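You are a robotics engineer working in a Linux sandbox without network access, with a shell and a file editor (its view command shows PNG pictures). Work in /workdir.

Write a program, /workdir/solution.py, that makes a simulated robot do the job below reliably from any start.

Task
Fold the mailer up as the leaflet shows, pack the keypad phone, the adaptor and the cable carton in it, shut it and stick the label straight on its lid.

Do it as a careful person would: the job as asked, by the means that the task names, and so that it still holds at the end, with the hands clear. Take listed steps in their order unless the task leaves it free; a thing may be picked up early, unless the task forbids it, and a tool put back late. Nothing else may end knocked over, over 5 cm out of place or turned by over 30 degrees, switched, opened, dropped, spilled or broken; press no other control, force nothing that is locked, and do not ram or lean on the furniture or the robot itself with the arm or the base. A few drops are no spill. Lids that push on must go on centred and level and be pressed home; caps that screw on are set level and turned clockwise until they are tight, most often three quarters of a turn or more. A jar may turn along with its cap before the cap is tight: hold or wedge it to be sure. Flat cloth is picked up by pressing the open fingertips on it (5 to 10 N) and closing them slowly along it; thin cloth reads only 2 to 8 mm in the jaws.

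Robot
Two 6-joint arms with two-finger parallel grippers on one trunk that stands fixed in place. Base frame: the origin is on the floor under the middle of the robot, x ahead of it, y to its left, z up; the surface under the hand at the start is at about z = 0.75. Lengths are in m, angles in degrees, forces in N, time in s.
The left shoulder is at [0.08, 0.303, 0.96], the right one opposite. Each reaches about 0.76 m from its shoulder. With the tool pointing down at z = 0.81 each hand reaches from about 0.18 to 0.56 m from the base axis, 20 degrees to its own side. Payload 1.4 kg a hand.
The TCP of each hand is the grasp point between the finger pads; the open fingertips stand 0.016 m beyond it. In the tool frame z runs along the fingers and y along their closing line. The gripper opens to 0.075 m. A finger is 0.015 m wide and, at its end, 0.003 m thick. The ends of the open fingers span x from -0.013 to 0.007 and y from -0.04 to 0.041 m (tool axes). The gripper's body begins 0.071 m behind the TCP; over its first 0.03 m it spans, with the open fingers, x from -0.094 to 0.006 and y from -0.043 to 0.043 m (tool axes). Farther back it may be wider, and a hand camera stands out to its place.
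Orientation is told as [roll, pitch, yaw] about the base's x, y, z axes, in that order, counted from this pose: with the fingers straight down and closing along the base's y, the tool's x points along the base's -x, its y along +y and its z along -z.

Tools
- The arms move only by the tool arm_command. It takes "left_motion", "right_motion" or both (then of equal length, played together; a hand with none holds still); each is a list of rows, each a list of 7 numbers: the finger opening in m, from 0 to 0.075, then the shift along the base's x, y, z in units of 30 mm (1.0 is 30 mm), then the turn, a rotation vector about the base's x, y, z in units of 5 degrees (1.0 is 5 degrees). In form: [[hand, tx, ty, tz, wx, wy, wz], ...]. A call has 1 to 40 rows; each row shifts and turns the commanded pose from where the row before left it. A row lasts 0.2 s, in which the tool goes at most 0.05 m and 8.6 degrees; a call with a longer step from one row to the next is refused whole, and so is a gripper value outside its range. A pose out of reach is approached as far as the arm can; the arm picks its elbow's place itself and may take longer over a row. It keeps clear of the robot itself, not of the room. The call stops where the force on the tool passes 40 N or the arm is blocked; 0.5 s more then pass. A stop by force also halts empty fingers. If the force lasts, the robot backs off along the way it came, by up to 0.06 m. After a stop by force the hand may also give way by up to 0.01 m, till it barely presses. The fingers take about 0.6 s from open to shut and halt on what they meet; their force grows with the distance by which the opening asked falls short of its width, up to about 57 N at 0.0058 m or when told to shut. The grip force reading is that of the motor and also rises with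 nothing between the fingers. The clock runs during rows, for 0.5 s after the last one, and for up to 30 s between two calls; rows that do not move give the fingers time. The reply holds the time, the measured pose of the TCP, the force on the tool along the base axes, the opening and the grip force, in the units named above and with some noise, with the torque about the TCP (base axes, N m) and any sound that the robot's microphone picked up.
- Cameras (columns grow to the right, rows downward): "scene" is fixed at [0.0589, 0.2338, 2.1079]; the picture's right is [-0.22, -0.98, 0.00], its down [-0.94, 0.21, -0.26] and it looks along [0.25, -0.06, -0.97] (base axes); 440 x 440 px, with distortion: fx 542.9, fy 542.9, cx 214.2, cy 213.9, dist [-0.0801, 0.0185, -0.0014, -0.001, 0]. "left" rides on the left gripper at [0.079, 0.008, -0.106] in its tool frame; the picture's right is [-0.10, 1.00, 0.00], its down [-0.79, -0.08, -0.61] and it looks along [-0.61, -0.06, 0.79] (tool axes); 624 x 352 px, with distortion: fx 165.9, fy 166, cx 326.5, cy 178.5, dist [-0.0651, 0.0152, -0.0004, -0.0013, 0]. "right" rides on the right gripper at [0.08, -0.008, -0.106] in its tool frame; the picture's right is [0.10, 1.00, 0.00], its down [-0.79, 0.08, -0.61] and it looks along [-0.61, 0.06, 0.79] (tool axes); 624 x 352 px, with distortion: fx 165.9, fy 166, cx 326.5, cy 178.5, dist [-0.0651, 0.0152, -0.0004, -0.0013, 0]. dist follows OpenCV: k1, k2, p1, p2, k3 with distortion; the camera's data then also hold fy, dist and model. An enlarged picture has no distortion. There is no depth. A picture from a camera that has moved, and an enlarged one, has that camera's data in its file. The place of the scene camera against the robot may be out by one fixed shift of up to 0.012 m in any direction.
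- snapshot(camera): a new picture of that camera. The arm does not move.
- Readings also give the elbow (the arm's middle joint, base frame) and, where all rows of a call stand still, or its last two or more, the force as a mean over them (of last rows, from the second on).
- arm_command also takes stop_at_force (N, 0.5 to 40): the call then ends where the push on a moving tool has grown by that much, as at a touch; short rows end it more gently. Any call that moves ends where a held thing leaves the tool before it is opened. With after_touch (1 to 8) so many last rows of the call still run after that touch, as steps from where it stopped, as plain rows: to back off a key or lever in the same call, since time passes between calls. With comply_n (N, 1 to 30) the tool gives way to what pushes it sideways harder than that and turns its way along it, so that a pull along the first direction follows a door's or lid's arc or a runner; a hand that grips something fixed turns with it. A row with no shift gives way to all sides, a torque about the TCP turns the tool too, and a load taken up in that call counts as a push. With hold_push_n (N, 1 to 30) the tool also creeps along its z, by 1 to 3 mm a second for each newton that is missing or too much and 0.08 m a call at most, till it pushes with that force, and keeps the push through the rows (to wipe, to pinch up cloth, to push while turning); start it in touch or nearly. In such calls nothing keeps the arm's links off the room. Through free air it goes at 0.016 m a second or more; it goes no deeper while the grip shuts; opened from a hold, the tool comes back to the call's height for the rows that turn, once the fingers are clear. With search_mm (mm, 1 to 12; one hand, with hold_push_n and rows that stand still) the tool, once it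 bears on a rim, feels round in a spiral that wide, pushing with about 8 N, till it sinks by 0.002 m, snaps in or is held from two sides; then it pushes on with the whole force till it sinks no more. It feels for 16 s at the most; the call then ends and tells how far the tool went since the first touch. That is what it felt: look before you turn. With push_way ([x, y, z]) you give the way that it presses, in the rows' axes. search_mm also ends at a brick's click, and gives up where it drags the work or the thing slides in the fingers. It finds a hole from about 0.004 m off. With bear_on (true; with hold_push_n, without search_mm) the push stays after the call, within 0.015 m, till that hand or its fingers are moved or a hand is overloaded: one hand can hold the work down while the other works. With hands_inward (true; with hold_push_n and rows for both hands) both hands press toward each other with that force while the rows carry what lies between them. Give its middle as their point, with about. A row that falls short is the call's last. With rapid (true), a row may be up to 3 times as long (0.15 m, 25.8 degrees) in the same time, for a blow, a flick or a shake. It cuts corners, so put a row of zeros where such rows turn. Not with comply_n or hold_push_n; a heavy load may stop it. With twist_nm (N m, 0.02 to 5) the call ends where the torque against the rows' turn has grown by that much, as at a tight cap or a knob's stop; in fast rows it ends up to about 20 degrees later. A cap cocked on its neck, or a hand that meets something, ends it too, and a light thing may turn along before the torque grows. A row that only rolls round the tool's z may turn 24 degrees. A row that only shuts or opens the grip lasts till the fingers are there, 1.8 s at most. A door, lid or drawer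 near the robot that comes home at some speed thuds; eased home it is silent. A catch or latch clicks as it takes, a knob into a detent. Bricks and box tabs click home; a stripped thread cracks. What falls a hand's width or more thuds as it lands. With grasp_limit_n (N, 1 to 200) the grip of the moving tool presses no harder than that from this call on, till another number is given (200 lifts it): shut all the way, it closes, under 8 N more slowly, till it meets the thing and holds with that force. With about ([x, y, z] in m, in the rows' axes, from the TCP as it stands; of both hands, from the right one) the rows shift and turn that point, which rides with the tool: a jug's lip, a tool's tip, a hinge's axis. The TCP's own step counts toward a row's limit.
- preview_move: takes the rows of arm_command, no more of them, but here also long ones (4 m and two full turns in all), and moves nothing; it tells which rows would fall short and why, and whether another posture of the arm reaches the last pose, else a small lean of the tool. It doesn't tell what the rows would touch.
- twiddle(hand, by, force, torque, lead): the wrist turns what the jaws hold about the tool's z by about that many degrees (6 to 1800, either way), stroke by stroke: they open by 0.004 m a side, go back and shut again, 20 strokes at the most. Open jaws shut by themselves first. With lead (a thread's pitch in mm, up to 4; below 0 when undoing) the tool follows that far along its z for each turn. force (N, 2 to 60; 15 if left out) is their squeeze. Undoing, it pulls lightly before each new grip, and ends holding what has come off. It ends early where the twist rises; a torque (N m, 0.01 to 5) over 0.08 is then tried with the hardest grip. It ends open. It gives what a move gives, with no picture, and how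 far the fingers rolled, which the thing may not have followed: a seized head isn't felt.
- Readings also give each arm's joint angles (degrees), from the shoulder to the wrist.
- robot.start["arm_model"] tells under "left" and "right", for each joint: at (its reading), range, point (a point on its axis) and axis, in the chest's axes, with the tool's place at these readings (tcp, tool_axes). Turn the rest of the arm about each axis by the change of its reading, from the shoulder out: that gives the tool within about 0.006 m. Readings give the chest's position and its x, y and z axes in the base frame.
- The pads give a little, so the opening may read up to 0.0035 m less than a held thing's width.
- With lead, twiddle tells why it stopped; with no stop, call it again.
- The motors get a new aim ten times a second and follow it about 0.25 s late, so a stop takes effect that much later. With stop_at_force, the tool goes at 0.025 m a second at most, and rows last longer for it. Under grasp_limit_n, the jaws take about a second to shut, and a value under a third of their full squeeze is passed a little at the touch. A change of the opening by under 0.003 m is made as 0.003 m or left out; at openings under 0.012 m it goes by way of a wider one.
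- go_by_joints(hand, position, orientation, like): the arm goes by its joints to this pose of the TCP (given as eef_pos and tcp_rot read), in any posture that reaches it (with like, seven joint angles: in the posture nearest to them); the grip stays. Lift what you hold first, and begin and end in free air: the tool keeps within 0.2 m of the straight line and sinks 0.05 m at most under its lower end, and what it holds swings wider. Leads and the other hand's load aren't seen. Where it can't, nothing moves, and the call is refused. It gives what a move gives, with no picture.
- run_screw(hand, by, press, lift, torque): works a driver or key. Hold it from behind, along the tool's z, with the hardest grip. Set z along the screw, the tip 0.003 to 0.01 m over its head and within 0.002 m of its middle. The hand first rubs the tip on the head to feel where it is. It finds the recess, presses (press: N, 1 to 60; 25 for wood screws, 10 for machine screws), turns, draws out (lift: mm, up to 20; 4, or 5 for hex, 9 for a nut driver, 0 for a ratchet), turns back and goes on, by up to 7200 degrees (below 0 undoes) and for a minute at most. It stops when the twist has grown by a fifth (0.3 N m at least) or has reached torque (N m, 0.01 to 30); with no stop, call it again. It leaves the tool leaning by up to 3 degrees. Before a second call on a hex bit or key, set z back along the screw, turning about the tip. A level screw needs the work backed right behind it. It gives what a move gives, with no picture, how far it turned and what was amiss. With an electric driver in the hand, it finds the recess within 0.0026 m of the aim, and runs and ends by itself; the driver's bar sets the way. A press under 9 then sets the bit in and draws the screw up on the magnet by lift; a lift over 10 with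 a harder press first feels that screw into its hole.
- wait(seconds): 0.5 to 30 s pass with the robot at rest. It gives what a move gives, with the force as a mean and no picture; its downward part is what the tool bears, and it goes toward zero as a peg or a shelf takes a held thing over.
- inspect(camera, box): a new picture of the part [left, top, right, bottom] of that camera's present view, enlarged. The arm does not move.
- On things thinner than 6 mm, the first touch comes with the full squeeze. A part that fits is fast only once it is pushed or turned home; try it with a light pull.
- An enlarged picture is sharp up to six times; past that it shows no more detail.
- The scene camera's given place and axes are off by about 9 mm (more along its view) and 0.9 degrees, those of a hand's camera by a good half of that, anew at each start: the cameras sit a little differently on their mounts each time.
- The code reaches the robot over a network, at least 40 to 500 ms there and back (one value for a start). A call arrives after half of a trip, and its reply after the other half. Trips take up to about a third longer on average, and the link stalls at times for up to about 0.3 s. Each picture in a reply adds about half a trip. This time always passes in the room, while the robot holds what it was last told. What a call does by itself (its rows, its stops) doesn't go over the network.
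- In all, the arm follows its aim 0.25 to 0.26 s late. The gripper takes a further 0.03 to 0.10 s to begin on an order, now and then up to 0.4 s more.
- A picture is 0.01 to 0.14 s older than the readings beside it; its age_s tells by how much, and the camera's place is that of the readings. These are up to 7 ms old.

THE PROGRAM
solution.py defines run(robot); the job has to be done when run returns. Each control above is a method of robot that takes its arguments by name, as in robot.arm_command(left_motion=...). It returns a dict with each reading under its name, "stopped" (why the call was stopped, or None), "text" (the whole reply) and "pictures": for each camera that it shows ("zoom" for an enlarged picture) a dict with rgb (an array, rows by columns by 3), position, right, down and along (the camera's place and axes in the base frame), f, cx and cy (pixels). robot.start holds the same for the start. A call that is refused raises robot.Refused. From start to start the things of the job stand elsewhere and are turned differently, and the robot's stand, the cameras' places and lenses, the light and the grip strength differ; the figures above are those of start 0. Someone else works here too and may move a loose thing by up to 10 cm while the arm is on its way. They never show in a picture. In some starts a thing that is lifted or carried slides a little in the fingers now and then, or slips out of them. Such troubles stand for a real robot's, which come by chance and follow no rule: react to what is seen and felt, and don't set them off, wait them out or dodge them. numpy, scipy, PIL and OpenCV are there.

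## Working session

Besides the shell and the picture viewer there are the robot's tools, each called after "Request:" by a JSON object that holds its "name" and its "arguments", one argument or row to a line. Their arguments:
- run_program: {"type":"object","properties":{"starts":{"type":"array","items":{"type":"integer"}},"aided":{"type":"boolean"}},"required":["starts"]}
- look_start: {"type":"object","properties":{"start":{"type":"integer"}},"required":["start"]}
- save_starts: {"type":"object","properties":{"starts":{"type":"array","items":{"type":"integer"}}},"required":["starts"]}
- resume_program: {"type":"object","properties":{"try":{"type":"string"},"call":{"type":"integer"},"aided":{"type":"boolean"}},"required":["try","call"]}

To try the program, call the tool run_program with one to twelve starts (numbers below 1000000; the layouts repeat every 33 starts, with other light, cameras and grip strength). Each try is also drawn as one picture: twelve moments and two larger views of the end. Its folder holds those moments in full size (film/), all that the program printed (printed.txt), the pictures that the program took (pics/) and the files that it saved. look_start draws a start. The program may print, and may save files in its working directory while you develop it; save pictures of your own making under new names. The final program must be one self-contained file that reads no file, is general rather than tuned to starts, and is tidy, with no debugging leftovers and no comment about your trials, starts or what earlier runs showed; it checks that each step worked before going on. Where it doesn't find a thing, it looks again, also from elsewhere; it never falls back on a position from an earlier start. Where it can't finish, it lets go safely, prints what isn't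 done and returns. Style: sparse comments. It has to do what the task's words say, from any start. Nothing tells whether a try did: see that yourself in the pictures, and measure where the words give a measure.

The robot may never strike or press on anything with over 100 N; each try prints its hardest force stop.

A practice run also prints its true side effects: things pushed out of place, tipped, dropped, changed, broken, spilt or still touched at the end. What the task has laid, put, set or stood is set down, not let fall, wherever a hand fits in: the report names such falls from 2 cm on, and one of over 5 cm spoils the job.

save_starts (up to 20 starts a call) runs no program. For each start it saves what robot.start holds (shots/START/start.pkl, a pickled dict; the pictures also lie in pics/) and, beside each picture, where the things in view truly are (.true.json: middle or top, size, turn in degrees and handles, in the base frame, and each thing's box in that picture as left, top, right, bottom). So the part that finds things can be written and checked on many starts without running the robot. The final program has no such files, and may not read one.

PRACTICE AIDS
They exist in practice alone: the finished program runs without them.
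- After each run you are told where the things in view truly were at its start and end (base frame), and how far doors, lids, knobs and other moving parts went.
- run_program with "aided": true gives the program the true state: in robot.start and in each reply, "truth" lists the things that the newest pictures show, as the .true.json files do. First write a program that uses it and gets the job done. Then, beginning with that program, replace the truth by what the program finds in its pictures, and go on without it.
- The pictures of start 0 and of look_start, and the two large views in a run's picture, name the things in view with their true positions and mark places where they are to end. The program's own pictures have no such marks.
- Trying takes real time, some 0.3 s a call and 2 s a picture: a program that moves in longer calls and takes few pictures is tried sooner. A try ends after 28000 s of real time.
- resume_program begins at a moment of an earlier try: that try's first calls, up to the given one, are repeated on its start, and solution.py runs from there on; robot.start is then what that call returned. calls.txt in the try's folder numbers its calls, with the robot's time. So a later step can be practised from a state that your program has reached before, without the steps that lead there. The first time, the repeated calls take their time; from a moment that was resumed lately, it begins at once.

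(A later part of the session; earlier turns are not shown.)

```bash
cd /workdir; cat src/b_see.py src/c_eyes.py
```

```text
class View:
    """A picture and the camera that took it."""

    def __init__(self, picture):
        self.rgb = np.asarray(picture["rgb"])
        self.o = vec(*picture["position"])
        axes = np.column_stack([picture[k] for k in ("right", "down", "along")])
        self.R = Rotation.from_matrix(axes).as_matrix()
        self.f = vec(picture["f"], picture.get("fy", picture["f"]))
        self.c = vec(picture["cx"], picture["cy"])
        self.dist = np.zeros(5) if picture.get("dist") is None else vec(*picture["dist"])
        self.size = vec(*self.rgb.shape[1::-1])
        self.log = np.log(cv2.GaussianBlur(self.rgb.astype(np.float32), (0, 0), 0.8) + 6)
        self.hue = cv2.GaussianBlur(self.log[..., [1, 0]] - self.log[..., [0, 2]], (0, 0), 1.0)

    def moved(self, x, pivot):
        view, turn = copy.copy(self), expm(x[3:])
        view.o, view.R = pivot + turn @ (self.o - pivot) + x[:3], turn @ self.R
        return view

    def project(self, P):
        Q = (P - self.o) @ self.R
        n = np.clip(Q[..., :2] / np.maximum(Q[..., 2:], 1e-3), -4, 4)
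        x, y = n[..., 0], n[..., 1]
        k1, k2, p1, p2, _ = self.dist
        r = x * x + y * y
        s = 1 + k1 * r + k2 * r * r
        return np.stack([x * s + 2 * p1 * x * y + p2 * (r + 2 * x * x),
                         y * s + p1 * (r + 2 * y * y) + 2 * p2 * x * y], -1) * self.f + self.c

    def rays(self, px):
        n = ((np.asarray(px, float) - self.c) / self.f).reshape(-1, 1, 2)
        n = cv2.undistortPoints(n, np.eye(3), self.dist)[:, 0]
        return np.c_[n, np.ones(len(n))] @ self.R.T

    def lift(self, px, z):
        d = self.rays(px)
        return self.o + d * (z - self.o[2]) / d[:, 2:]

    def shows(self, px, margin=0):
        return ((px > margin) & (px < self.size - 1 - margin)).all(-1)

    def sample(self, image, px):
        px = px.astype(np.float32)
        return cv2.remap(image, px[..., 0], px[..., 1], cv2.INTER_LINEAR, borderMode=cv2.BORDER_REPLICATE)


def mirrored(half):
    return half + [(u, -v) for u, v in half[::-1]]


def blank_panels():
    """Each panel's parent, the way it reaches out from its crease, and its outline in mm."""
    panels = {
        "floor": (None, (0, 0), mirrored([(-54, 95.7), (54, 95.7)])),
        "front": ("floor", (-1, 0), mirrored([(-106, 2), (-109, 8), (-116.2, 10.5), (-116.2, 92.2), (-54, 92.2)])),
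        "back": ("floor", (1, 0), mirrored([(54, 92.2), (117, 92.2)])),
        "lid": ("back", (1, 0), mirrored([(117, 84.5), (221.5, 84.5)])),
        "tuck": ("lid", (1, 0), mirrored([(221.5, 80), (260, 80), (272, 74), (278, 57)])),
    }
    ear = [(56.5, 92.2), (56.5, 139), (60, 142), (99.5, 142), (113.5, 118), (115, 92.2)]
    sides = {
        "front ear": ("front", [(-u, v) for u, v in ear[::-1]]),
        "back ear": ("back", ear),
        "outer": ("floor", [(-55.5, 95.7), (-55.5, 158.8), (55.5, 158.8), (55.5, 95.7)]),
        "top": ("outer", [(-52, 158.8), (-52, 165.6), (52, 165.6), (52, 158.8)]),
        "inner": ("top", [(-52, 165.6), (-48.5, 227.6), (48.5, 227.6), (52, 165.6)]),
        "wing": ("lid", [(120, 84.5), (126, 103), (137, 117), (151, 130), (164, 138.5), (196, 138.5), (215, 84.5)]),
    }
    for hand, s in SIDE.items():
        for name, (parent, outline) in sides.items():
            parent = f"{hand} {parent}" if parent in sides else parent
            panels[f"{hand} {name}"] = (parent, (0, s), [(u, s * v) for u, v in outline[::s]])
    return panels


class Mailer:
    """Where the mailer lies and how far each crease is folded."""

    PANELS = blank_panels()
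    CARD = 0.003

    def __init__(self, frame, folds=None):
        self.frame = frame
        self.folds = dict.fromkeys(self.PANELS, 0.0) | (folds or {})

    def varied(self, x, names=()):
        f = self.frame
        folds = {n: self.folds[n] + np.degrees(a) for n, a in zip(names, x[3:])}
        return Mailer(Frame(f.o[0] + x[0], f.o[1] + x[1], f.yaw + np.degrees(x[2])), self.folds | folds)

    @classmethod
    def outline(cls, name):
        flat = np.array(cls.PANELS[name][2]) / 1000
        return np.c_[flat, np.full(len(flat), cls.CARD / 2)]

    def placements(self):
        """For each panel, the turn and shift that take it from the flat blank to its place."""
        placed = {None: (self.frame.R, self.frame.o)}
        for name, (parent, way, _) in self.PANELS.items():
            R, t = placed[parent]
            if self.folds[name]:
                way = vec(*way, 0)
                crease = way * (self.outline(name) @ way).min() + (0, 0, self.CARD / 2)
                turn = expm(cross(way, (0, 0, 1)) * np.radians(self.folds[name]))
                R, t = R @ turn, t + R @ (crease - turn @ crease)
            placed[name] = R, t
        del placed[None]
        return placed

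    def polygons(self):
        return {name: self.outline(name) @ R.T + t for name, (R, t) in self.placements().items()}

    def silhouette(self, view):
        mask = np.zeros(view.rgb.shape[:2], np.uint8)
        for corners in self.polygons().values():
            ring = np.concatenate([np.linspace(a, b, 4, False) for a, b in zip(corners, np.roll(corners, -1, 0))])
            cv2.fillPoly(mask, [np.round(view.project(ring) * 8).astype(np.int32)], 1, shift=3)
        return mask


def rim_samples(spacing=0.005):
    """Points along the edges of all panels, each with its edge's direction and its panel's number."""
    rows = []
    for k, name in enumerate(Mailer.PANELS):
        corners = Mailer.outline(name)
        for a, b in zip(corners, np.roll(corners, -1, 0)):
            n = int(np.linalg.norm(b - a) / spacing)
            rows += [np.r_[a + (b - a) * (i + 0.5) / n, unit(b - a), k] for i in range(n) if n > 1]
    rows = np.array(rows)
    return rows[:, :3], rows[:, 3:6], rows[:, 6].astype(int)


RIM, RIM_WAY, RIM_PANEL = rim_samples()


def rim(mailer, eye):
    """The edge samples on the faces turned to the eye, their directions and the ways out of the card."""
    R, t = (np.array(a)[RIM_PANEL] for a in zip(*mailer.placements().values()))
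    P, way, normal = np.einsum("nij,nj->ni", R, RIM) + t, np.einsum("nij,nj->ni", R, RIM_WAY), R[:, :, 2]
    facing = np.sign(((eye - P) * normal).sum(1))[:, None]
    return P + facing * normal * Mailer.CARD / 2, way, np.cross(normal, way)


def find_edges(view, mailer, reach):
    """Where, within reach pixels of the model's outline, the picture turns from card to bench."""
    P, way, out = rim(mailer, view.o)
    px = view.project(P)
    along = view.project(P + 1e-3 * way) - px
    normal = along[:, ::-1] * (-1, 1) / (np.linalg.norm(along, axis=1)[:, None] + 1e-9)
    normal *= np.sign((normal * (view.project(P + 1e-3 * out) - px)).sum(1))[:, None]
    ray = P - view.o
    use = view.shows(px, 8) & (ray @ view.R[:, 2] > 0.4 * np.linalg.norm(ray, axis=1))
    beyond = px[:, None] + normal[:, None] * vec(2.5, 4, 6)[:, None]
    use &= ~view.sample(mailer.silhouette(view), beyond).any(1)
    s = np.arange(-reach - 4, reach + 4.1, 0.5)
    line = px[:, None] + normal[:, None] * s[:, None]
    hue, light = view.sample(view.hue, line), view.sample(view.log, line)[..., 1]

    def drop(a, k):
        return a[:, 8 - k:len(s) - 8 - k] - a[:, 8 + k:len(s) - 8 + k]

    score = drop(hue[..., 0], 6) + 0.3 * drop(light, 4) if reach > 5 else drop(light, 2)
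    score *= (hue[:, :-16, 1] > 0.25) & (hue[:, 16:, 1] > 0.35) & (drop(hue[..., 0], 8) > 0.05)
    j, i = np.clip(score.argmax(1), 1, score.shape[1] - 2), np.arange(len(P))
    a, b, c = score[i, j - 1], score[i, j], score[i, j + 1]
    offset = s[8 + j] + 0.5 * np.clip(0.5 * (a - c) / np.minimum(a - 2 * b + c, -1e-6), -1, 1)
    found = use & (b > 0.1)
    return found, (px + normal * offset[:, None])[found], normal[found], use.sum()


def fit_outline(vary, spread, reaches):
    """Fits the unknowns of vary(x) -> (views, mailer) to the outline seen in the pictures.

    Gives them, their covariance and the share of the outline that was found where it should be.
    """
    x = np.zeros(len(spread))
    for reach in reaches:
        views, mailer = vary(x)
        edges = [find_edges(view, mailer, reach) for view in views]

        def misses(x):
            views, mailer = vary(x)
            return np.concatenate([((view.project(rim(mailer, view.o)[0][found]) - px) * normal).sum(1)
                                   for view, (found, px, normal, _) in zip(views, edges)])

        miss, scale = misses(x), max(0.5, reach / 5)
        J = np.column_stack([(misses(x + d) - miss) / 1e-5 for d in 1e-5 * np.eye(len(x))])
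        step = np.zeros(len(x))
        for _ in range(12):
            weight = 1 / (scale ** 2 + (miss + J @ step) ** 2)
            information = (J.T * weight) @ J / 4 + np.diag(spread ** -2.0)
            step = -np.linalg.solve(information, (J.T * weight) @ miss / 4 + x / spread ** 2)
        x = x + step
    share = (abs(miss + J @ step) < 1).sum() / max(1, sum(e[3] for e in edges))
    return x, np.linalg.inv(information), share


def search_blank(view, near=None, cell=0.004):
    """Matches the flat blank, at every place and heading or near a frame, against the card's colour."""
    n = int(0.31 / cell)
    middle, span = (vec(0.45, 0), 0.28) if near is None else (near.o, 0.05)
    steps = cell * np.arange(-n - int(span / cell), n + int(span / cell) + 1)
    x, y = np.meshgrid(middle[0] + steps, middle[1] + steps, indexing="ij")
    P = np.dstack([x, y, np.full_like(x, BENCH)])
    px, ray = view.project(P), P - view.o
    hue = view.sample(view.hue, px)
    warm = view.shows(px) & (ray @ view.R[:, 2] > 0.4 * np.linalg.norm(ray, axis=2))
    warm &= (hue[..., 1] > 0.3) & (hue[..., 0] < -0.05)
    if warm.sum() < 100:
        return 0.0, Mailer(near or Frame(*middle, 0))
    pale = hue[..., 0] - 0.4 * hue[..., 1]
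    split = np.percentile(pale[warm], [25, 92]).mean()
    card = np.where(warm, np.clip((pale - split) / 0.08, -1, 1), 0).astype(np.float32)
    best = (-np.inf,)
    for yaw in range(-180, 180, 4) if near is None else near.yaw + np.arange(-8, 9, 2):
        shape = np.zeros((2 * n + 1, 2 * n + 1), np.uint8)
        for corners in Mailer(Frame(0, 0, yaw)).polygons().values():
            cv2.fillPoly(shape, [np.round((corners[:, 1::-1] / cell + n) * 8).astype(np.int32)], 1, shift=3)
        pattern = 2.0 * shape - cv2.dilate(shape, np.ones((11, 11), np.uint8))
        score = cv2.matchTemplate(card, pattern.astype(np.float32), cv2.TM_CCORR) / abs(pattern).sum()
        i, j = np.unravel_index(score.argmax(), score.shape)
        best = max(best, (score[i, j], x[i + n, 0], y[0, j + n], yaw))
    return best[0], Mailer(Frame(*best[1:]))


def about(view_pivot, pivot, axes):
    """The shifts and turns about one pivot that unit moves along and about these axes make at another."""
    return np.block([[axes, np.cross(axes.T, view_pivot - pivot).T], [np.zeros((3, 3)), axes]])


class Eyes:
    """The three cameras, with what has been learnt of their errors and those of the arms."""

    SCENE_SPREAD = vec(0.008, 0.008, 0.012, 0.015, 0.015, 0.015)
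    FINGER_TIPS = np.array([(0.006, -0.039, TIP), (0.006, 0.039, TIP)])

    def __init__(self, rig):
        self.rig = rig
        self.scene_error = np.zeros(6)
        self.scene = View(rig.robot.start["pictures"]["scene"])

    def take(self, camera, box=None):
        """A picture as the robot gives it, with the state of the arm that carries the camera."""
        if box is None:
            view = View(self.rig.robot.snapshot(camera=camera)["pictures"][camera])
        else:
            view = View(self.rig.robot.inspect(camera=camera, box=[int(b) for b in box])["pictures"]["zoom"])
        arm = self.rig.arm.get(camera)
        return camera, view, arm and arm.reading, arm and arm.error_terms(arm.q)

    def placed(self, shot):
        camera, view, tool, terms = shot
        if camera == "scene":
            return view.moved(self.scene_error, view.o)
        errors = self.rig.arm[camera].errors
        mount = np.r_[tool.R @ errors[-6:-3], tool.R @ errors[-3:]]
        return view.moved(mount, view.o).moved(terms @ errors[:-6], tool.p)

    def look(self, camera, box=None):
        return self.placed(self.take(camera, box))

    def scene_box(self, centre, radius):
        view = self.scene.moved(self.scene_error, self.scene.o)
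        half = min(radius * view.f[0] / ((centre - view.o) @ view.R[:, 2]), view.size.min() / 2 - 1)
        middle = np.clip(view.project(centre), half, view.size - 1 - half)
        return [*(middle - half), *(middle + half)]

    def overview(self, centre, radius):
        return self.look("scene", self.scene_box(centre, radius))

    def finger_tips(self, shots):
        """The pixels of the two open fingertips: the peaks of what stays dark in all these pictures."""
        _, view, tool, _ = shots[0]
        light, found = np.max([shot[1].rgb[..., 0] for shot in shots], 0).astype(float), []
        expected = view.project(tool.p + self.FINGER_TIPS @ tool.R.T)
        mm = np.linalg.norm(expected[0] - expected[1]) / 78
        for x, y in expected:
            left, top = int(x - 14 * mm), int(y - 14 * mm)
            patch = cv2.GaussianBlur(light[top:int(y + 22 * mm), left:int(x + 14 * mm)], (0, 0), 0.8)
            dark = patch < 0.55 * np.median(patch[:int(6 * mm)])
            count, labels, stats, _ = cv2.connectedComponentsWithStats(dark.astype(np.uint8))
            if count < 2:
                return None
            ys, xs = np.nonzero(labels == 1 + stats[1:, cv2.CC_STAT_AREA].argmax())
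            found.append((left + xs[ys < ys.min() + mm].mean(), top + ys.min() - 0.5))
        shift = np.array(found) - expected
        return np.array(found) if (abs(shift[0] - shift[1]) < (7 * mm, 2.5 * mm)).all() else None

    def calibrate(self, shots, tips, mailer):
        """Fits the errors of arms and cameras, and the blank's place, to pictures of the flat blank."""
        n = len(Arm.MEAN)
        part = {"left": slice(0, n), "right": slice(n, 2 * n), "scene": slice(2 * n, 2 * n + 6)}
        spread = np.r_[Arm.SPREAD, Arm.SPREAD, self.SCENE_SPREAD, 0.1, 0.1, 0.5]
        mean = np.r_[Arm.MEAN, Arm.MEAN, np.zeros(9)]
        sightings = [self.first_sight(shot, mailer) for shot in shots]
        for _ in range(3):
            now = np.r_[self.rig.arm["left"].errors, self.rig.arm["right"].errors, self.scene_error, 0, 0, 0]
            blocks = []
            for shot, (seen, pivot, covariance) in ((a, b) for a, b in zip(shots, sightings) if b):
                camera, view, tool, terms = shot
                placed, frame, A = self.placed(shot), mailer.frame, np.zeros((6, len(now)))
                turn = frame.R @ seen.R @ placed.R.T
                y = np.r_[frame.out(seen.o) - pivot - turn @ (placed.o - pivot), logm(turn)]
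                A[:, -3:] = -about(pivot, frame.o, np.eye(3))[:, [0, 1, 5]]
                if camera == "scene":
                    A[:, part[camera]] = about(pivot, placed.o, np.eye(3))
                else:
                    A[:, part[camera]] = np.c_[terms, about(pivot, placed.o, tool.R)]
                root = np.linalg.inv(np.linalg.cholesky(covariance + np.diag([0.0008] * 3 + [0.003] * 3) ** 2))
                blocks.append((root @ A, root @ y))
            for shot, px in tips:
                camera, view, tool, _ = shot
                errors, A = self.rig.arm[camera].errors[-6:], np.zeros((4, len(now)))

                def shown(e):
                    mounted = view.moved(np.r_[tool.R @ e[:3], tool.R @ e[3:]], view.o)
                    return mounted.project(tool.p + self.FINGER_TIPS @ tool.R.T).ravel() / (0.003 * view.f[0])

                A[:, part[camera].stop - 6:part[camera].stop] = np.transpose(
                    [(shown(errors + d) - shown(errors)) / 1e-5 for d in 1e-5 * np.eye(6)])
                blocks.append((A, px.ravel() / (0.003 * view.f[0]) - shown(errors)))
            weights = np.ones(len(blocks))
            for _ in range(4):
                step = np.linalg.lstsq(np.vstack([np.diag(1 / spread)] + [w * A for w, (A, _) in zip(weights, blocks)]),
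                                       np.concatenate([(mean - now) / spread] + [w * y for w, (_, y) in zip(weights, blocks)]),
                                       rcond=None)[0]
                misfit = np.array([np.mean((A @ step - y) ** 2) for A, y in blocks])
                weights = 1 / np.sqrt(1 + misfit / 4)
            for hand in HANDS:
                self.rig.arm[hand].errors = (now + step)[part[hand]]
            self.scene_error = (now + step)[part["scene"]]
            mailer = mailer.varied(step[-3:])
        return mailer, misfit

    def first_sight(self, shot, mailer):
        """The camera's pose in the blank's frame, as this picture alone gives it."""
        camera, _, tool, _ = shot
        view = self.placed(shot)
        pivot = mailer.frame.o if camera == "scene" else tool.p
        score, near = search_blank(view, mailer.frame)
        x, covariance, share = fit_outline(lambda x: ([view.moved(x, pivot)], near),
                                           vec(0.02, 0.02, 0.02, 0.1, 0.1, 0.1), (16, 12, 8, 5, 3, 3))
        if share < 0.3:
            return None
        seen = view.moved(x, pivot)
        seen.o, seen.R = near.frame.into(seen.o), near.frame.R.T @ seen.R
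        return seen, pivot, covariance
```

```bash
cd /workdir; cat src/d_job.py src/e_fold.py; cat dev.py exp.py
```

```text
def lean(hand, pitch=0.0, roll=0.0, yaw=0.0, swing=0.0):
    """A tool turned by yaw towards the other hand, its top leant out to its own side and to the robot,
    and the whole then swung round from that side towards the robot."""
    return rz(SIDE[hand] * swing) @ ry(-pitch) @ rx(-SIDE[hand] * roll) @ rz(-SIDE[hand] * yaw)


class Job:
    def __init__(self, robot):
        self.rig = Rig(robot)
        self.arm = self.rig.arm
        self.eyes = Eyes(self.rig)
        self.mailer = Mailer(Frame(0.4, 0, 0))

    @property
    def frame(self):
        return self.mailer.frame

    def pose(self, *arguments, **named):
        return self.mailer.frame.pose(*arguments, **named)

    def park(self, *hands):
        spots = {h: Pose(vec(0.26, SIDE[h] * 0.47, 0.96), rz(SIDE[h] * 20) @ DOWN, OPEN) for h in hands}
        self.rig.move(0.04, 7.5, **spots)

    def find_blank(self):
        view = self.eyes.overview(vec(0.45, 0, BENCH), 0.45)
        score, mailer = search_blank(view)
        x, _, share = fit_outline(lambda x: ([view], mailer.varied(x)), vec(0.02, 0.02, 0.1), (6, 4, 3))
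        self.mailer = mailer.varied(x)
        return score, share

    def track(self, *names):
        """Measures the mailer's place and these folds anew."""
        view, mailer = self.eyes.overview(self.frame.out((0.02, 0, 0.03)), 0.27), self.mailer
        x, covariance, share = fit_outline(lambda x: ([view], mailer.varied(x, names)),
                                           vec(0.02, 0.02, 0.1, *[0.2] * len(names)), (16, 12, 8, 5, 3, 3))
        self.mailer = mailer.varied(x, names)
        return share

    def calibrate(self, frame, places):
        shots, tips = [self.eyes.take("scene", self.eyes.scene_box(self.frame.out((0.07, 0, 0)), 0.29))], []
        for hand in HANDS:
            close = []
            for u, v, z, *turn in places:
                self.rig.move(0.04, 7.5, **{hand: frame.pose((u, SIDE[hand] * v, z), lean(hand, *turn), OPEN)})
                shots.append(self.eyes.take(hand))
                if turn[0] > 20:
                    close.append(self.eyes.take(hand, (256, 110, 396, 210)))
            px = self.eyes.finger_tips(close) if close else None
            if px is not None:
                tips.append((close[0], px))
            self.rig.nudge(hand, (0, 0, 0.06), 0.04)
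            self.park(hand)
        self.mailer, misfit = self.eyes.calibrate(shots, tips, self.mailer)
        return misfit

    def touch(self, p, turn, force=(0, 0, 0)):
        """The pose of the shut fingers whose lowest corner is at the height of p."""
        R = turn @ DOWN
        return self.pose(vec(*p) + (0, 0, 0.0055 * abs(R[2, 0]) + 0.003 * abs(R[2, 1])), turn, 0, push=force)

    def drag(self, frames, spots):
        """Presses two fingertips on these spots of the flat blank and slides it through the frames."""
        start, paths, ends = self.frame, {}, {}
        for hand, spot in spots.items():
            turn = rz(-start.yaw) @ lean(hand, 5, 25, 45)
            first = self.touch((*spot, Mailer.CARD), turn)
            way = [f.out((*spot, 0)) - start.out((*spot, 0)) for f in [start] + frames]
            path = [first, first.pushing((0, 0, -5))]
            for a, b in zip(way, way[1:]):
                push = 3.2 * unit(b - a + 1e-9) - (0, 0, 5)
                path += [first.shifted(a).pushing(push), first.shifted(b).pushing(push)]
            last = first.shifted(way[-1])
            paths[hand] = path + [last.pushing((0, 0, -5)), last, last.shifted((0, 0, 0.02))]
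            ends[hand] = last.shifted((0, 0, 0.1))
        self.rig.move(0.04, 7.5, **{h: p[0].shifted((0, 0, 0.08)) for h, p in paths.items()})
        self.rig.move(0.012, **paths)
        self.rig.move(0.04, **ends)
        self.park(*HANDS)


ROUGH = ((-0.02, 0.06, 0.12, 10, 10, 30), (0.0, 0.12, 0.12, 0, 25, 90))
FINE = ((0.0, 0.22, 0.09, 0, 10, 90), (0.08, 0.15, 0.09, 25, 30, 70), (-0.02, 0.12, 0.09, 0, 40, 90),
        (-0.11, 0.02, 0.07, 5, 10, 80), (-0.04, -0.03, 0.09, 30, 20, 40), (-0.07, 0.15, 0.06, -5, -10, 0),
        (0.0, 0.08, 0.08, 30, 0, -20), (-0.02, 0.02, 0.04, 15, 0, 0))


UP = vec(0, 0, 1)
FRONT_CREASE, BACK_CREASE = vec(-0.054, 0, 0.0015), vec(0.054, 0, 0.0015)


class Folder(Job):
    def finger(self, p, turn, w=0.0, side=(1, 0, 0), push=(0, 0, 0)):
        """The pose that puts the end of the pad on that side at p."""
        y = np.sign((turn @ DOWN)[:, 1] @ vec(*side)) * w / 2
        return self.pose(p, turn, w, (0, y, TIP), push)

    def hold(self, hand, u, v, turn, force=20, over=0.07):
        on, arm = self.touch((u, v, Mailer.CARD), turn), self.arm[hand]
        self.rig.move(0.04, 7.5, **{hand: on.shifted(over * UP)})
        self.rig.move(0.015, **{hand: [on.shifted(0.006 * UP), on, on.pushing(-0.6 * force * UP)]})
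        self.rig.move(0.015, **{hand: on.shifted(-arm.lag * UP).pushing(-force * UP)})

    def let_go(self, hand, way=0.09 * UP):
        aim = self.arm[hand].aim
        free = Pose(aim.p, aim.R, aim.w)
        self.rig.relax(hand)
        self.rig.move(0.025, **{hand: [free, free.shifted(0.1 * way), free.shifted(way)]})

    def squeeze(self, hand):
        return self.rig.reply[hand + "_grasp_force"]

    def pry_front(self, u=-0.043):
        """With one finger on the floor and one at the edge, cracks the front crease."""
        def span(angle=0, w=OPEN, far=0, near=0, z=0):
            gap = min(OPEN, w + 0.003)
            pose = self.finger((u, 0.075, Mailer.CARD + z), lean("left", 2.5 - angle, 0, 90), gap, push=-far * UP)
            return pose.pushing(-near * UP, (0, -gap / 2, TIP)).opened(w)

        move, notch = self.rig.move, 0.0032
        move(0.04, 7.5, left=span(z=0.04))
        self.rig.follow("left", [span(z=0.008)], 0.015, 0)
        move(0.01, left=[span(far=3, near=2), span(far=15, near=4)])
        for w in OPEN - notch * np.arange(1, 4):
            move(1, rest=1, left=span(0, w, 15, 4))
            if self.squeeze("left") > 7.5 and w < 0.07:
                break
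        lifts = np.interp(range(0, 36, 4), (0, 8, 16, 32), (0, 3, 4, 2))
        move(1, 5, left=[span(4 * k, w - notch * (1 + k // 5), 19, -lift) for k, lift in enumerate(lifts)])
        held = self.squeeze("left") > 5
        move(1, left=span(32, w - 2 * notch, 2))
        self.rig.relax("left")
        move(1, rest=1, left=span(32, OPEN, z=0.002))
        move(0.02, left=[span(30, z=0.02), span(15, z=0.07)])
        return held

    def on_front(self, hand, angle, w=0.0, reach=0.036, floor=0, v=0.055, roll=18):
        """Fingers astride the front wall, which stands at this angle on a floor raised about the back crease."""
        flat = self.pose(FRONT_CREASE + (-reach, SIDE[hand] * v, 0), lean(hand, 90, roll, 90), w)
        return self.frame.swung(self.frame.swung(flat, FRONT_CREASE, ry(angle)), BACK_CREASE, ry(floor))

    def under_front(self, u, z):
        return self.finger((u, -0.055, z), lean("right", 34, 18, 90), 0.028, (-1, 0, 0))

    def crack_back(self):
        move, follow = self.rig.move, self.rig.follow
        move(0.04, 7.5, right=self.under_front(-0.128, 0.05))
        self.hold("left", 0.088, 0.07, lean("left", -3, 42, 90))
        follow("right", [self.under_front(-0.128, 0.012)], most=0)
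        move(0.005, right=[self.under_front(-0.126, 0.0065), self.under_front(-0.105, 0.0065)])
        follow("right", [self.on_front("right", 45, 0.028, reach) for reach in (0.048, 0.036)], 0.006, 2)
        move(0.008, rest=3, right=self.on_front("right", 45))
        self.rig.relax("right")
        follow("right", [self.on_front("right", 45 - 0.55 * f, floor=f) for f in (12, 25, 40, 55, 70)], within=0.004)
        self.rig.relax("right")
        move(0.012, right=[self.on_front("right", 45 - 0.55 * f, floor=f) for f in (55, 40, 25)])
        self.let_go("left", vec(0, 0.06, 0.09))
        move(0.01, right=[self.on_front("right", 45, floor=12)] + [self.on_front("right", a) for a in (45, 65, 85, 108)])
        move(0.01, right=[self.on_front("right", a) for a in (85, 68, 52)])

    def on_lid(self, angle, w=0.03, v=0.072, behind=0.0015, reach=0.122):
        """Fingers astride the left wing, or shut, with the end of the lower one behind the lid."""
        along, back = vec(cos(angle), 0, sin(angle)), vec(sin(angle), 0, -cos(angle))
        roll = np.interp(angle, (25, 50, 100, 150), (60, 72, 72, 45))
        axis = lean("left", 0, roll, 0, np.interp(angle, (40, 80), (10 + 150 * max(0, self.frame.o[1]), 6)))[:, 2]
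        y = unit(cross(axis, ry(max(0, angle - 90)) @ along if w else ry(min(0, angle - 75)) @ back))
        turn = np.column_stack([cross(y, axis), y, axis])
        p = BACK_CREASE + (0, v, 0) + reach * along + behind * back
        return self.finger(p, turn, w, back) if w else self.pose(p, turn, 0, (0.006, 0, TIP))

    def raise_back(self):
        move, follow = self.rig.move, self.rig.follow
        outside = self.on_lid(21, 0.05, 0.148, 0.012)
        move(0.04, 7.5, left=outside.shifted(0.07 * UP))
        move(0.012, left=[outside, self.on_lid(21, 0.05, 0.115, 0.024), self.on_lid(28, 0.045, 0.09, 0.025)])
        move(0.008, rest=1, right=self.on_front("right", 52, 0.03))
        away = self.on_front("right", 52, 0.03, 0.09)
        move(0.03, right=[away, away.shifted(0.06 * UP)])
        self.hold("right", -0.03, -0.06, lean("right", 24, 33, 90), 14, 0.11)
        move(0.012, left=self.on_lid(32, 0.045, 0.075, 0.015))
        follow("left", [self.on_lid(a, 0.045) for a in (46, 62, 78, 95, 112)], 0.015, within=0.008)
        self.rig.relax("left")
        move(0.02, left=[self.on_lid(a, 0.045) for a in (95, 78, 62, 48)] + [self.on_lid(46, 0.045, 0.15, 0.008)])
        move(0.04, 7.5, left=self.on_lid(44, 0, 0.155, 0.008))
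        self.let_go("right", 0.11 * UP)
        self.hold("right", 0, -0.175, lean("right", 5, 20, 0), 19, 0.11)
        move(0.015, left=[self.on_lid(44, 0, 0.1, 0.022), self.on_lid(60, 0, 0.072, 0.012)])
        sweep = ((78, 0.072, 0.122, 0), (96, 0.06, 0.122, 0), (114, 0.045, 0.122, 1), (130, 0.03, 0.115, 2), (142, 0.03, 0.098, 4),
                 (150, 0.03, 0.088, 7), (153, 0.03, 0.084, 13))
        follow("left", [self.on_lid(a, 0, v, reach=r).pushing(-f * UP) for a, v, r, f in sweep], 0.015, 4, 0.03)
        self.rig.relax("left")
        move(0.02, left=[self.on_lid(a, 0, v, reach=r) for a, v, r in ((148, 0.03, 0.085), (135, 0.04, 0.09), (120, 0.05, 0.1), (100, 0.06, 0.11), (80, 0.07, 0.12))])
        self.let_go("left", self.frame.R @ vec(0, 0.09, 0.02))
        self.let_go("right", 0.12 * UP)
        self.mailer.folds |= {"front": 50, "back": 82}

    def grip(self, hand, angle, w=0.0, reach=0.034):
        return self.on_front(hand, angle, w, reach, v=0.04, roll=32)

    def take_front(self, hand):
        """Pinches the front wall and stands it up, pressing the mailer on the bench."""
        angle, move = self.mailer.folds["front"], self.rig.move
        above = self.grip(hand, angle, 0.034, 0.085)
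        move(0.04, 7.5, **{hand: above.shifted(0.05 * UP)})
        self.rig.follow(hand, [above], 0.02, 0)
        move(0.01, **{hand: self.grip(hand, angle, 0.034)})
        move(0.008, rest=3, **{hand: self.grip(hand, angle)})
        self.stand_front(hand, 84)

    def stand_front(self, hand, angle, force=12):
        self.rig.move(0.01, **{hand: self.grip(hand, angle).pushing(-force * UP)})
        self.mailer.folds["front"] = angle

    def on_panel(self, name, folds, flat, turn):
        """The shut fingers at a point given on the flat blank, carried along with this panel by these folds."""
        R, t = Mailer(self.frame, self.mailer.folds | folds).placements()[name]
        return self.pose(self.frame.into(R @ vec(*flat) + t), turn, 0)

    def fold_ear(self, hand, wall, loose=False):
        name, s = f"{hand} {wall} ear", 1 if wall == "back" else -1

        def at(fold, out=0.041, behind=0.004):
            turn = lean(hand, np.interp(fold, (45, 110), (46, 33)), 22, 90) if wall == "back" else lean(hand, 12, 25, -55)
            give = np.interp(fold, (95, 170), (0, 20 * loose))
            return self.on_panel(name, {name: fold, wall: self.mailer.folds[wall] - give}, (s * 0.088, SIDE[hand] * (0.0922 + out), -behind), turn)

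        first = at(-5, 0.07, 0.018)
        self.rig.move(0.04, 7.5, **{hand: first.shifted(self.frame.R @ vec(-0.02, SIDE[hand] * 0.03, 0.09))})
        self.rig.move(0.015, **{hand: [first, at(-5, 0.043, 0.017)]})
        self.rig.follow(hand, [at(a) for a in (25, 50, 75, 100, 125, 150, 172)], within=0.005)
        self.rig.relax(hand)
        self.rig.move(0.015, **{hand: [at(a) for a in (145, 120, 95, 70)] + [at(65, 0.07, 0.01)]})
        self.rig.move(0.04, **{hand: self.arm[hand].aim.shifted(self.frame.R @ vec(-0.01, SIDE[hand] * 0.02, 0.08))})
        self.mailer.folds[name] = 86

    def stand_back(self, hand="left"):
        move, rest = self.rig.move, self.mailer.folds["back"] - 6
        outside = self.on_lid(rest, 0, 0.16, 0.01)
        move(0.04, 7.5, left=outside.shifted(0.04 * UP))
        move(0.02, left=[outside, self.on_lid(rest, 0, 0.09, 0.02)] + [self.on_lid(a, 0, 0.072) for a in (rest + 12, 85, 96)])
        move(0.02, left=[self.on_lid(78, 0, 0.072, 0.01), self.on_lid(76, 0, 0.165, 0.01)])
        self.mailer.folds["back"] = 82

    def on_side(self, hand, outer, over=0, w=0.0, roll=0, reach=0.04, behind=0.004):
        """The leading fingertip on the inner wall, which is rolled so far over the outer wall."""
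        folds = {f"{hand} outer": outer, f"{hand} top": over / 2, f"{hand} inner": over / 2}
        R, t = Mailer(self.frame, folds).placements()[f"{hand} inner"]
        p = self.frame.into(R @ vec(0, SIDE[hand] * (0.1656 + reach), -behind) + t)
        return self.finger(p, lean(hand, 32, roll), w, (0, -SIDE[hand], 0))

    def raise_side(self, hand):
        move, holder, s = self.rig.move, OTHER[hand], SIDE[hand]
        aim = self.arm[holder].aim
        level = Pose(aim.p, aim.R, aim.w)
        tipped = self.frame.swung(level, (0, -s * 0.11, 0), rx(s * 10))
        outside = self.on_side(hand, 14, roll=45, reach=0.085)
        move(0.04, 7.5, **{hand: outside.shifted(0.07 * UP)})
        move(0.01, **{holder: [level, tipped]})
        move(0.015, **{hand: [outside, self.on_side(hand, 16, roll=48, reach=0.048), self.on_side(hand, 26, roll=55, reach=0.044)]})
        move(0.01, **{holder: [level, level.pushing(-12 * UP)]})
        self.rig.follow(hand, [self.on_side(hand, a, roll=r) for a, r in ((42, 55), (58, 50), (74, 40), (90, 25))], within=0.005)

    def on_wall(self, hand, w=0.0, z=0.015, v=0.0923, push=(0, 0, 0)):
        return self.pose((0.004, SIDE[hand] * v, z), lean(hand, 32), w, push=vec(*push) * (1, SIDE[hand], 1))

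    def roll_side(self, hand):
        move = self.rig.move
        path = [self.on_side(hand, 92, a, w, roll) for a, w, roll in
                ((22, 0, 15), (45, 0.02, 8), (68, 0.045, 4), (90, 0.058, 0), (112, 0.058, 0), (135, 0.058, 0))]
        self.rig.follow(hand, path, most=8, within=0.005)
        move(0.008, **{hand: [self.on_wall(hand, 0.058, 0.03, 0.088, (0, 2, -1)), self.on_wall(hand, 0.056, 0.018, push=(0, 2, -1))]})
        self.rig.relax(hand)
        move(1, rest=3, **{hand: self.on_wall(hand, z=0.018, push=-3 * UP)})
        move(1, rest=4, options={"grasp_limit_n": 8}, **{hand: self.on_wall(hand, z=0.018, push=-6 * UP)})
        move(0.005, rest=4, **{hand: self.on_wall(hand, z=0.014, push=-17 * UP)})
        move(0.005, rest=2, options={"grasp_limit_n": 200}, **{hand: self.on_wall(hand, z=0.012, push=-12 * UP)})
        self.mailer.folds |= {f"{hand} outer": 90, f"{hand} top": 81, f"{hand} inner": 99, f"{hand} front ear": 90, f"{hand} back ear": 90}

    def carry(self, hand, frame):
        """Moves the mailer, held by this hand, to another place."""
        aim, old = self.arm[hand].aim, self.frame
        here = Pose(aim.p, aim.R, aim.w)
        there = Pose(frame.out(old.into(aim.p)), frame.R @ old.R.T @ aim.R, aim.w)
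        self.rig.move(0.015, **{hand: [here, here.shifted(0.008 * UP), there.shifted(0.008 * UP)]})
        self.rig.follow(hand, [there.shifted(0.006 * UP)], most=1)
        self.rig.relax(hand)
        self.rig.move(0.015, **{hand: [there, there.pushing(-12 * UP)]})
        self.mailer.frame = frame

    def on_ears(self, hand, u=0.006, z=0.012, w=0.0, push=(0, 0, 0)):
        return self.pose((u, SIDE[hand] * 0.0922, z), lean(hand, 32), w, push=push)

    def clamp_ears(self, hand):
        """Takes both ears of one side in one light pinch, slides it down till the walls stand, and grips."""
        move = self.rig.move
        move(0.04, 7.5, **{hand: self.on_ears(hand, -0.02, 0.1, 0.036)})
        self.rig.follow(hand, [self.on_ears(hand, 0.0, 0.072, 0.036)], 0.02, 0)
        move(0.012, **{hand: self.on_ears(hand, 0.014, 0.022, 0.036)})
        move(1, rest=6, options={"grasp_limit_n": 6}, **{hand: self.on_ears(hand, 0.014, 0.022)})
        for k in np.arange(1, 9):
            move(0.003, **{hand: self.on_ears(hand, 0.014 - 0.001 * k, 0.022 - 0.0013 * k, push=(-1, 0, -2))})
            if SPY.parts["mailer back wall"]["now"] > 85:
                break
        move(0.003, rest=3, options={"grasp_limit_n": 200}, **{hand: self.arm[hand].aim})
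        self.ears_at = 0.014 - 0.001 * k, 0.022 - 0.0013 * k
        move(0.003, **{hand: self.on_ears(hand, *self.ears_at, push=(0, 0, -12))})
        self.mailer.folds |= {"front": 86, "back": 86}

    def take_ears(self, hand):
        move = self.rig.move
        move(0.04, 7.5, **{hand: self.on_ears(hand, -0.02, 0.1, 0.036)})
        self.rig.follow(hand, [self.on_ears(hand, 0.0, 0.072, 0.036)], 0.02, 0)
        move(0.012, **{hand: self.on_ears(hand, w=0.036)})
        move(0.01, rest=3, **{hand: self.on_ears(hand)})
        move(0.01, **{hand: self.on_ears(hand, push=-12 * UP)})

    def release(self, hand, w=0.03):
        aim = self.arm[hand].aim
        self.rig.move(0.01, **{hand: Pose(aim.p, aim.R, aim.w)})
        self.rig.move(0.01, rest=1, **{hand: Pose(aim.p, aim.R, w)})
        self.let_go(hand, -0.09 * aim.R[:, 2] + 0.02 * UP)


# ---------------- development only ----------------
import base64, pickle, zlib, traceback
np.set_printoptions(precision=3, suppress=True, linewidth=200)


Top = Job
while Top.__subclasses__(): Top = Top.__subclasses__()[0]


def freeze(o):
    if isinstance(o, Job): return ('@', 'Job', freeze(vars(o)))
    if isinstance(o, Spy): return ('@spy',)
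    if isinstance(o, dict): return {k: freeze(v) for k, v in o.items() if k not in ('pictures', 'truth', 'text')}
    if isinstance(o, list): return [freeze(v) for v in o]
    if type(o).__name__ in ('Rig', 'Arm', 'Pose', 'Frame', 'Eyes', 'View', 'Mailer', 'Job', 'Thing'):
        d = {k: v for k, v in vars(o).items() if not (type(o).__name__ == 'Eyes' and k == 'rig') and k not in ('log', 'hue')}
        if 'rgb' in d: d['rgb'] = None
        return ('@', type(o).__name__, freeze(d))
    return o


def thaw(o, spy):
    if isinstance(o, tuple) and len(o) and isinstance(o[0], str) and o[0] == '@spy': return spy
    if isinstance(o, tuple) and len(o) and isinstance(o[0], str) and o[0] == '@':
        x = object.__new__(Top if o[1] == "Job" else globals()[o[1]]); vars(x).update(thaw(o[2], spy))
        if o[1] == 'Pose' and 'push' in vars(x): x.load = np.r_[x.push, cross(TIP * x.R[:, 2], x.push)]
        return x
    if isinstance(o, dict): return {k: thaw(v, spy) for k, v in o.items()}
    if isinstance(o, list): return [thaw(v, spy) for v in o]
    return o


class Spy:
    def __init__(s, robot):
        s.r = robot; s.start = robot.start; s.Refused = robot.Refused; s.n = 0; s.parts = {}; s.seen = []; s.note(robot.start)
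        s.job = None; s.fmax = 0

    def note(s, r):
        for t in r.get('truth') or []: s.parts[t['name']] = t
        if r.get('truth'): s.seen = [t['name'] for t in r['truth']]

    def __getattr__(s, name):
        f = getattr(s.r, name)

        def call(**k):
            r = f(**k); s.n += 1; s.note(r)
            if r['stopped']: print('  [%d] STOP' % s.n, r['stopped'][:70])
            for l in r['text'].split('\n'):
                if name == 'arm_command' and l.strip() and not l.startswith(('clock', 'left_', 'right_', 'chest', 'left joints', 'right joints', 'stops so far', 'stopped in')): print('  [%d] >>' % s.n, l[:220])
            return r
        return call


SPY = None


def ckpt(name):
    pickle.dump((SPY.n, freeze(SPY.job), SPY.parts), open('ck_%s.pkl' % name, 'wb')); print('== ckpt', name, 'call', SPY.n)


def say(tag='', *hands):
    s, j = SPY, SPY.job
    f = j.mailer.frame; out = '%d %s' % (s.n, tag)
    for h in hands:
        a = j.rig.arm[h]
        out += ' %s%s F%s w%.0f' % (h[0].upper(), np.round(f.into(a.actual.point()) * 1000).astype(int), np.round(a.force @ f.R).astype(int), a.reading.w * 1000) + (' g%.0f' % j.rig.reply[h + '_grasp_force'] if j.rig.reply[h + '_grasp_force'] > 2 and a.reading.w > .001 else '')
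    if 'mailer' in s.parts:
        m = s.parts['mailer']
        out += ' m%s %.0f' % (np.round(f.into(m['centre']) * 1000).astype(int), wrap(m['yaw'] + 90 - f.yaw)) + (' t%.0f' % m['tilt'] if m['tilt'] else '')
        out += ' ' + ' '.join('%s=%.0f' % (''.join(x[0] for x in n.split()[1:]) + ('g' if 'wing' in n else ''), s.parts[n]['now']) for n in sorted(s.seen) if 'now' in s.parts[n] and abs(s.parts[n]['now']) > 1.4)
    print(out.replace('[ ', '[').replace('[ ', '[').replace('   ', ' ').replace('  ', ' '))


def zoom(c=(0, 0, 0.03), r=0.17):
    return SPY.job.eyes.overview(SPY.job.mailer.frame.out(c), r)


def begin(robot):
    global SPY
    SPY = Spy(robot)
    if STATE:
        SPY.n, frozen, parts = pickle.loads(zlib.decompress(base64.b64decode(STATE)))
        SPY.parts = parts | SPY.parts
        SPY.job = thaw(frozen, SPY); SPY.job.eyes.rig = SPY.job.rig; SPY.job.arm = SPY.job.rig.arm
    else:
        SPY.job = Top(SPY)
    return SPY.job


def cheat(gauge=(0.010, -0.002)):
    m = SPY.parts['mailer']; j = SPY.job
    j.mailer = Mailer(Frame(m['centre'][0] - gauge[0], m['centre'][1] - gauge[1], wrap(m['yaw'] + 90)), j.mailer.folds)


import sys
QUIET = [False]
_move = Rig.move


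def _logged(self, *a, **k):
    ok = _move(self, *a, **k)
    f = sys._getframe(1)
    while f.f_code.co_name in ('nudge', '<lambda>', 'go'): f = f.f_back
    if not QUIET[0] and f.f_code.co_name not in ('park', 'calibrate'):
        say('%s+%d' % (f.f_code.co_name[:9], f.f_lineno - f.f_code.co_firstlineno), *[h for h in HANDS if h in k])
    return ok


Rig.move = _logged


_track = Job.track


def _tracked(self, *a, **k):
    r = _track(self, *a, **k); f = self.frame
    print('   track', np.round(f.o[:2] * 1000), '%.1f' % f.yaw, {n: round(self.mailer.folds[n]) for n in a}, np.round(r, 2)); say('seen')
    return r


Job.track = _tracked
def run(robot):
    j=begin(robot)
    QUIET[0]=True
    j.roll_side('left'); say('rolled','left'); j.release('right'); j.park('right'); ckpt('left')
    QUIET[0]=False
    j.mailer.folds|={'right front ear':92,'right back ear':90}
    j.carry('left',Frame(0.40,0.10,0)); j.track('back'); ckpt('moved')
    j.raise_side('right'); ckpt('up'); j.roll_side('right'); j.release('right'); j.release('left'); j.park(*HANDS); ckpt('tray'); j.track('back','lid')
```

```bash
cd /workdir; cat tools/opt.py tools/chk.py tools/layouts.py tools/env.py tools/mont.py tools/geo.py; ls runs | tail -5; ls runs/062*; ls shots/0 shots/0/pics
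```

```text
exec(open('/workdir/tools/chk.py').read())
from scipy.spatial import ConvexHull
import functools, itertools
HULL={n:ConvexHull(Mailer.outline(n)[:,:2]).equations for n in Mailer.PANELS}
@functools.lru_cache(None)
def hp(w):
    P,t=hand_points(w); return P,t=='tip',np.isin(t,('tip','fin'))
def short(name): return ''.join(x[0] for x in name.split()[:-1])+name.split()[-1]
def gaps(pose,mailer,things=True):
    """name -> (tip, finger, rest) clearance in mm; negative = passes through"""
    P,tip,fin=hp(round(pose.w,3)); P=P@pose.R.T+pose.p; out={}
    def note(n,d): out[n]=(d[tip].min()*1e3,d[fin&~tip].min()*1e3,d[~fin].min()*1e3)
    note('bench',P[:,2]-BENCH)
    if things:
        Q=mailer.frame.into(P); note('THINGS',np.where((Q[:,1]>np.where(abs(Q[:,0])<.06,.235,.15))|(Q[:,0]>.28),Q[:,2]-.024,1.)); note('FEEDER',np.maximum(Q[:,2]-.077,np.minimum(Q[:,1]+.25,np.maximum(Q[:,1]+.165,.088-Q[:,0]))))
    for name,(R,tt) in (mailer._pl if hasattr(mailer,'_pl') else mailer.__dict__.setdefault('_pl',mailer.placements())).items():
        Q=(P-tt)@R; e=(Q[:,:2]@HULL[name][:,:2].T+HULL[name][:,2]).max(1); z=Q[:,2]-.0015; dz=abs(z)-.0015
        d=np.where(e>0,np.hypot(e,np.maximum(dz,0)),dz)
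        inside=(e<0)&(dz<.02)
        if inside.any() and z[inside].min()<0<z[inside].max() and d.min()<.003:
            side=1 if z[inside].max()>-z[inside].min() else -1
            d=np.where(inside&(z*side<0),-np.minimum(abs(z)+.0015,-e),d)
        note(short(name),d)
    return out
def reach(hand,poses):
    q=None;worst=0;Q=[]
    for p in poses:
        q,miss=ik(hand,p,q);worst=max(worst,miss);Q.append(np.degrees(q))
    return worst,np.array(Q)
def show(hand,poses,mailers,tags=None,limit=8):
    q=None
    for k,(p,m) in enumerate(zip(poses,mailers)):
        q,miss=ik(hand,p,q)
        print(tags[k] if tags is not None else k,np.round(np.degrees(q)).astype(int),'MISS %.0f'%(miss*1000) if miss>.001 else '','DECK %.0f'%(deck(p)*1000) if deck(p)<0.005 else '',
              ' '.join('%s:%s'%(n,'/'.join('%.0f'%x if x<limit else '' for x in g)) for n,g in gaps(p,m).items() if min(g)<limit))
exec(open('/workdir/tools/env.py').read())
ARMS={h:Arm(h,START) for h in HANDS}
for a in ARMS.values(): a.errors=a.errors*0
def hand_points(w):
    P=[];tag=[]
    zs=np.array([.016,-.009,-.023,-.034,-.04,-.05,-.06]);xl=[-.005,-.028,-.042,-.055,-.062,-.085,-.085];th=[.003,.009,.013,.017,.02,.026,.028]
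    for s in (1,-1):
        for z in np.arange(.016,-.061,-.004):
            x0=np.interp(-z,-zs,xl);t=np.interp(-z,-zs,th)
            for x in np.linspace(x0,.006,max(3,int((.006-x0)/.005))):
                for y in (0,t): P.append((x,s*(w/2+y),z));tag.append('tip' if z>.009 else 'fin')
    for z in (-.06,-.072,-.083):
        for x in np.linspace(-.094,.006,11):
            for y in np.linspace(-.045,.045,10): P.append((x,y,z));tag.append('body')
    for z in np.arange(-.09,-.2,-.015):
        for a in range(0,360,30): P.append((-.044+.03*cos(a),.03*sin(a),z));tag.append('motor')
    for x in np.linspace(0,.1,8):
        for y in (-.02,0,.02):
            for z in (-.098,-.135): P.append((x,y,z));tag.append('cam')
    return np.array(P),np.array(tag)
def world(pose):
    P,t=hand_points(pose.w);return P@pose.R.T+pose.p,t
def clearance(pose,mailer,limit=.012):
    P,t=world(pose);out={}
    def note(name,d):
        for grp in ('tip','fin','rest'):
            m=(t==grp) if grp!='rest' else ~np.isin(t,('tip','fin'))
            i=np.flatnonzero(m)[d[m].argmin()]
            if d[i]<limit: out[name+':'+t[i]]=int(round(d[i]*1000))
    note('bench',P[:,2]-BENCH)
    if mailer is not None:
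        Q=mailer.frame.into(P); outside=(Q[:,1]>np.where(abs(Q[:,0])<.06,.235,.15))|(Q[:,0]>.28)
        note('THINGS',np.where(outside,Q[:,2]-.024,1.))
    if mailer is not None:
      for name,(R,tt) in mailer.placements().items():
        Q=(P-tt)@R;poly=(Mailer.outline(name)[:,:2]*1000).astype(np.float32);dz=abs(Q[:,2]-.0015)-.0015
        d=np.full(len(P),1.)
        for i in np.flatnonzero(dz<limit):
            e=max(0,-cv2.pointPolygonTest(poly,(float(Q[i,0]*1000),float(Q[i,1]*1000)),True))/1000
            d[i]=np.hypot(e,max(dz[i],0)) if e else dz[i]
        note(''.join(x[0] for x in name.split()[:-1])+name.split()[-1],d)
    return out
def ik(hand,pose,q=None):
    a=ARMS[hand];q=a.q if q is None else q
    for _ in range(4):
        q,miss=a.inverse(pose,q)
        if miss<.001:break
    return q,miss
def deck(pose):
    return min(pose.point(.096,0,-.12)[0]-.17,pose.point(-.02,0,-.06)[0]-.215)
def report(hand,poses,mailers=None,tags=None,limit=.008):
    q=None
    for k,p in enumerate(poses):
        q,miss=ik(hand,p,q);m=mailers[k] if isinstance(mailers,list) else mailers
        print(tags[k] if tags is not None else k,np.round(np.degrees(q)).astype(int),'MISS %.0f'%(miss*1000) if miss>.001 else '','DECK %.0f'%(deck(p)*1000) if deck(p)<0.005 else '',' '.join('%s=%d'%x for x in clearance(p,m,limit).items()))
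def apart(a,b):
    from scipy.spatial import cKDTree
    return int(1000*cKDTree(world(a)[0]).query(world(b)[0])[0].min())
class FakeRobot: start=START
def job(x=.41,y=0,yaw=0,**folds):
    Top=Job
    while Top.__subclasses__(): Top=Top.__subclasses__()[0]
    j=Top(FakeRobot());j.mailer=Mailer(Frame(x,y,yaw),{k.replace('_',' '):v for k,v in folds.items()});return j
import json,numpy as np
def truth(i):
    d={}
    for k in ['scene','left','right']:
        for t in json.load(open(f'/workdir/shots/{i}/pics/000_{k}.true.json'))['things']: d[t['name']]=t
    return d
if __name__=='__main__':
  for i in range(33):
    d=truth(i)
    f=lambda n,o=0:('%4d %4d %4d'%(d[n]['centre'][0]*1000,d[n]['centre'][1]*1000,(d[n].get('yaw',0)+o+180)%360-180)) if n in d else ' '*14
    print('%2d'%i,'M',f('mailer',90),'| L',f('label',90),'| P',f('keypad phone'),'| A',f('adaptor'),'| C',f('cable carton'),'|',f('green lead')[:9])
import sys,pickle,time,glob; sys.path.insert(0,'/workdir/tools')
exec(''.join(open(f).read() for f in sorted(glob.glob('/workdir/src/*.py'))))
np.set_printoptions(precision=3,suppress=True,linewidth=200)
START=pickle.load(open('/workdir/shots/22/start.pkl','rb'))
import sys,cv2,glob,numpy as np
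# mont.py run pattern cols size [i0 i1]
run=sorted(glob.glob('/workdir/runs/*'))[-1] if sys.argv[1]=='-' else glob.glob('/workdir/runs/%03d_*'%int(sys.argv[1]))[0]
fs=sorted(f for p in sys.argv[2].split(',') for f in glob.glob(run+('/pics/*%s*.png'%p if not p.startswith('/') else p)))
cols=int(sys.argv[3]); W=int(sys.argv[4])
if len(sys.argv)>5: fs=fs[int(sys.argv[5]):int(sys.argv[6])]
ims=[]
for f in fs:
    im=cv2.imread(f); h,w=im.shape[:2]
    im=cv2.resize(im,(W,int(W*h/w)),interpolation=cv2.INTER_AREA if W<w else cv2.INTER_CUBIC)
    cv2.putText(im,f.split('/')[-1][:-4],(4,14),0,0.5,(0,255,255),1); ims.append(im)
rows=[]
for i in range(0,len(ims),cols):
    a=ims[i:i+cols]; H=max(x.shape[0] for x in a)
    a=[np.pad(x,((0,H-x.shape[0]),(0,0),(0,0))) for x in a]
    a+=[np.zeros((H,W,3),np.uint8)]*(cols-len(a)); rows.append(np.hstack(a))
cv2.imwrite('/workdir/view/a.png',np.vstack(rows)); print(run,len(fs))
import numpy as np, cv2, json, glob
def load(p):
    c=json.load(open(p[:-4]+'.json'))
    c['rgb']=cv2.imread(p)[:,:,::-1]
    for k in ('position','right','down','along'): c[k]=np.array(c[k],float)
    return c
def project(c,P):
    P=np.asarray(P,float)-c['position']
    z=P@c['along']; x=P@c['right']/z; y=P@c['down']/z
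    if c.get('dist') is not None:
        k1,k2,p1,p2,k3=c['dist']; r=x*x+y*y; s=1+k1*r+k2*r*r+k3*r**3
        x,y=x*s+2*p1*x*y+p2*(r+2*x*x),y*s+p1*(r+2*y*y)+2*p2*x*y
    return np.stack([c['f']*x+c['cx'],c.get('fy',c['f'])*y+c['cy']],-1)
def ortho(c,o,ang,ur,vr,res,z):
    # image: up = +u (ahead), left = +v
    u=np.arange(ur[1],ur[0],-res); v=np.arange(vr[1],vr[0],-res)
    U,V=np.meshgrid(u,v,indexing='ij')
    ca,sa=np.cos(ang),np.sin(ang)
    P=np.stack([o[0]+U*ca-V*sa,o[1]+U*sa+V*ca,0*U+z],-1)
    q=project(c,P).astype(np.float32)
    im=cv2.remap(np.ascontiguousarray(c['rgb']),q[...,0],q[...,1],cv2.INTER_CUBIC)
    h,w=c['rgb'].shape[:2]
    return im,(q[...,0]>1)&(q[...,0]<w-2)&(q[...,1]>1)&(q[...,1]<h-2)
058_start22
059_start22
060_start22
061_start22
062_start22
calls.txt
ck_left.pkl
ck_moved.pkl
ck_tray.pkl
ck_up.pkl
film
film.png
pics
printed.txt
solution.py
shots/0:
pics
start.pkl

shots/0/pics:
000_left.json
000_left.png
000_left.true.json
000_right.json
000_right.png
000_right.true.json
000_scene.json
000_scene.png
000_scene.true.json
```

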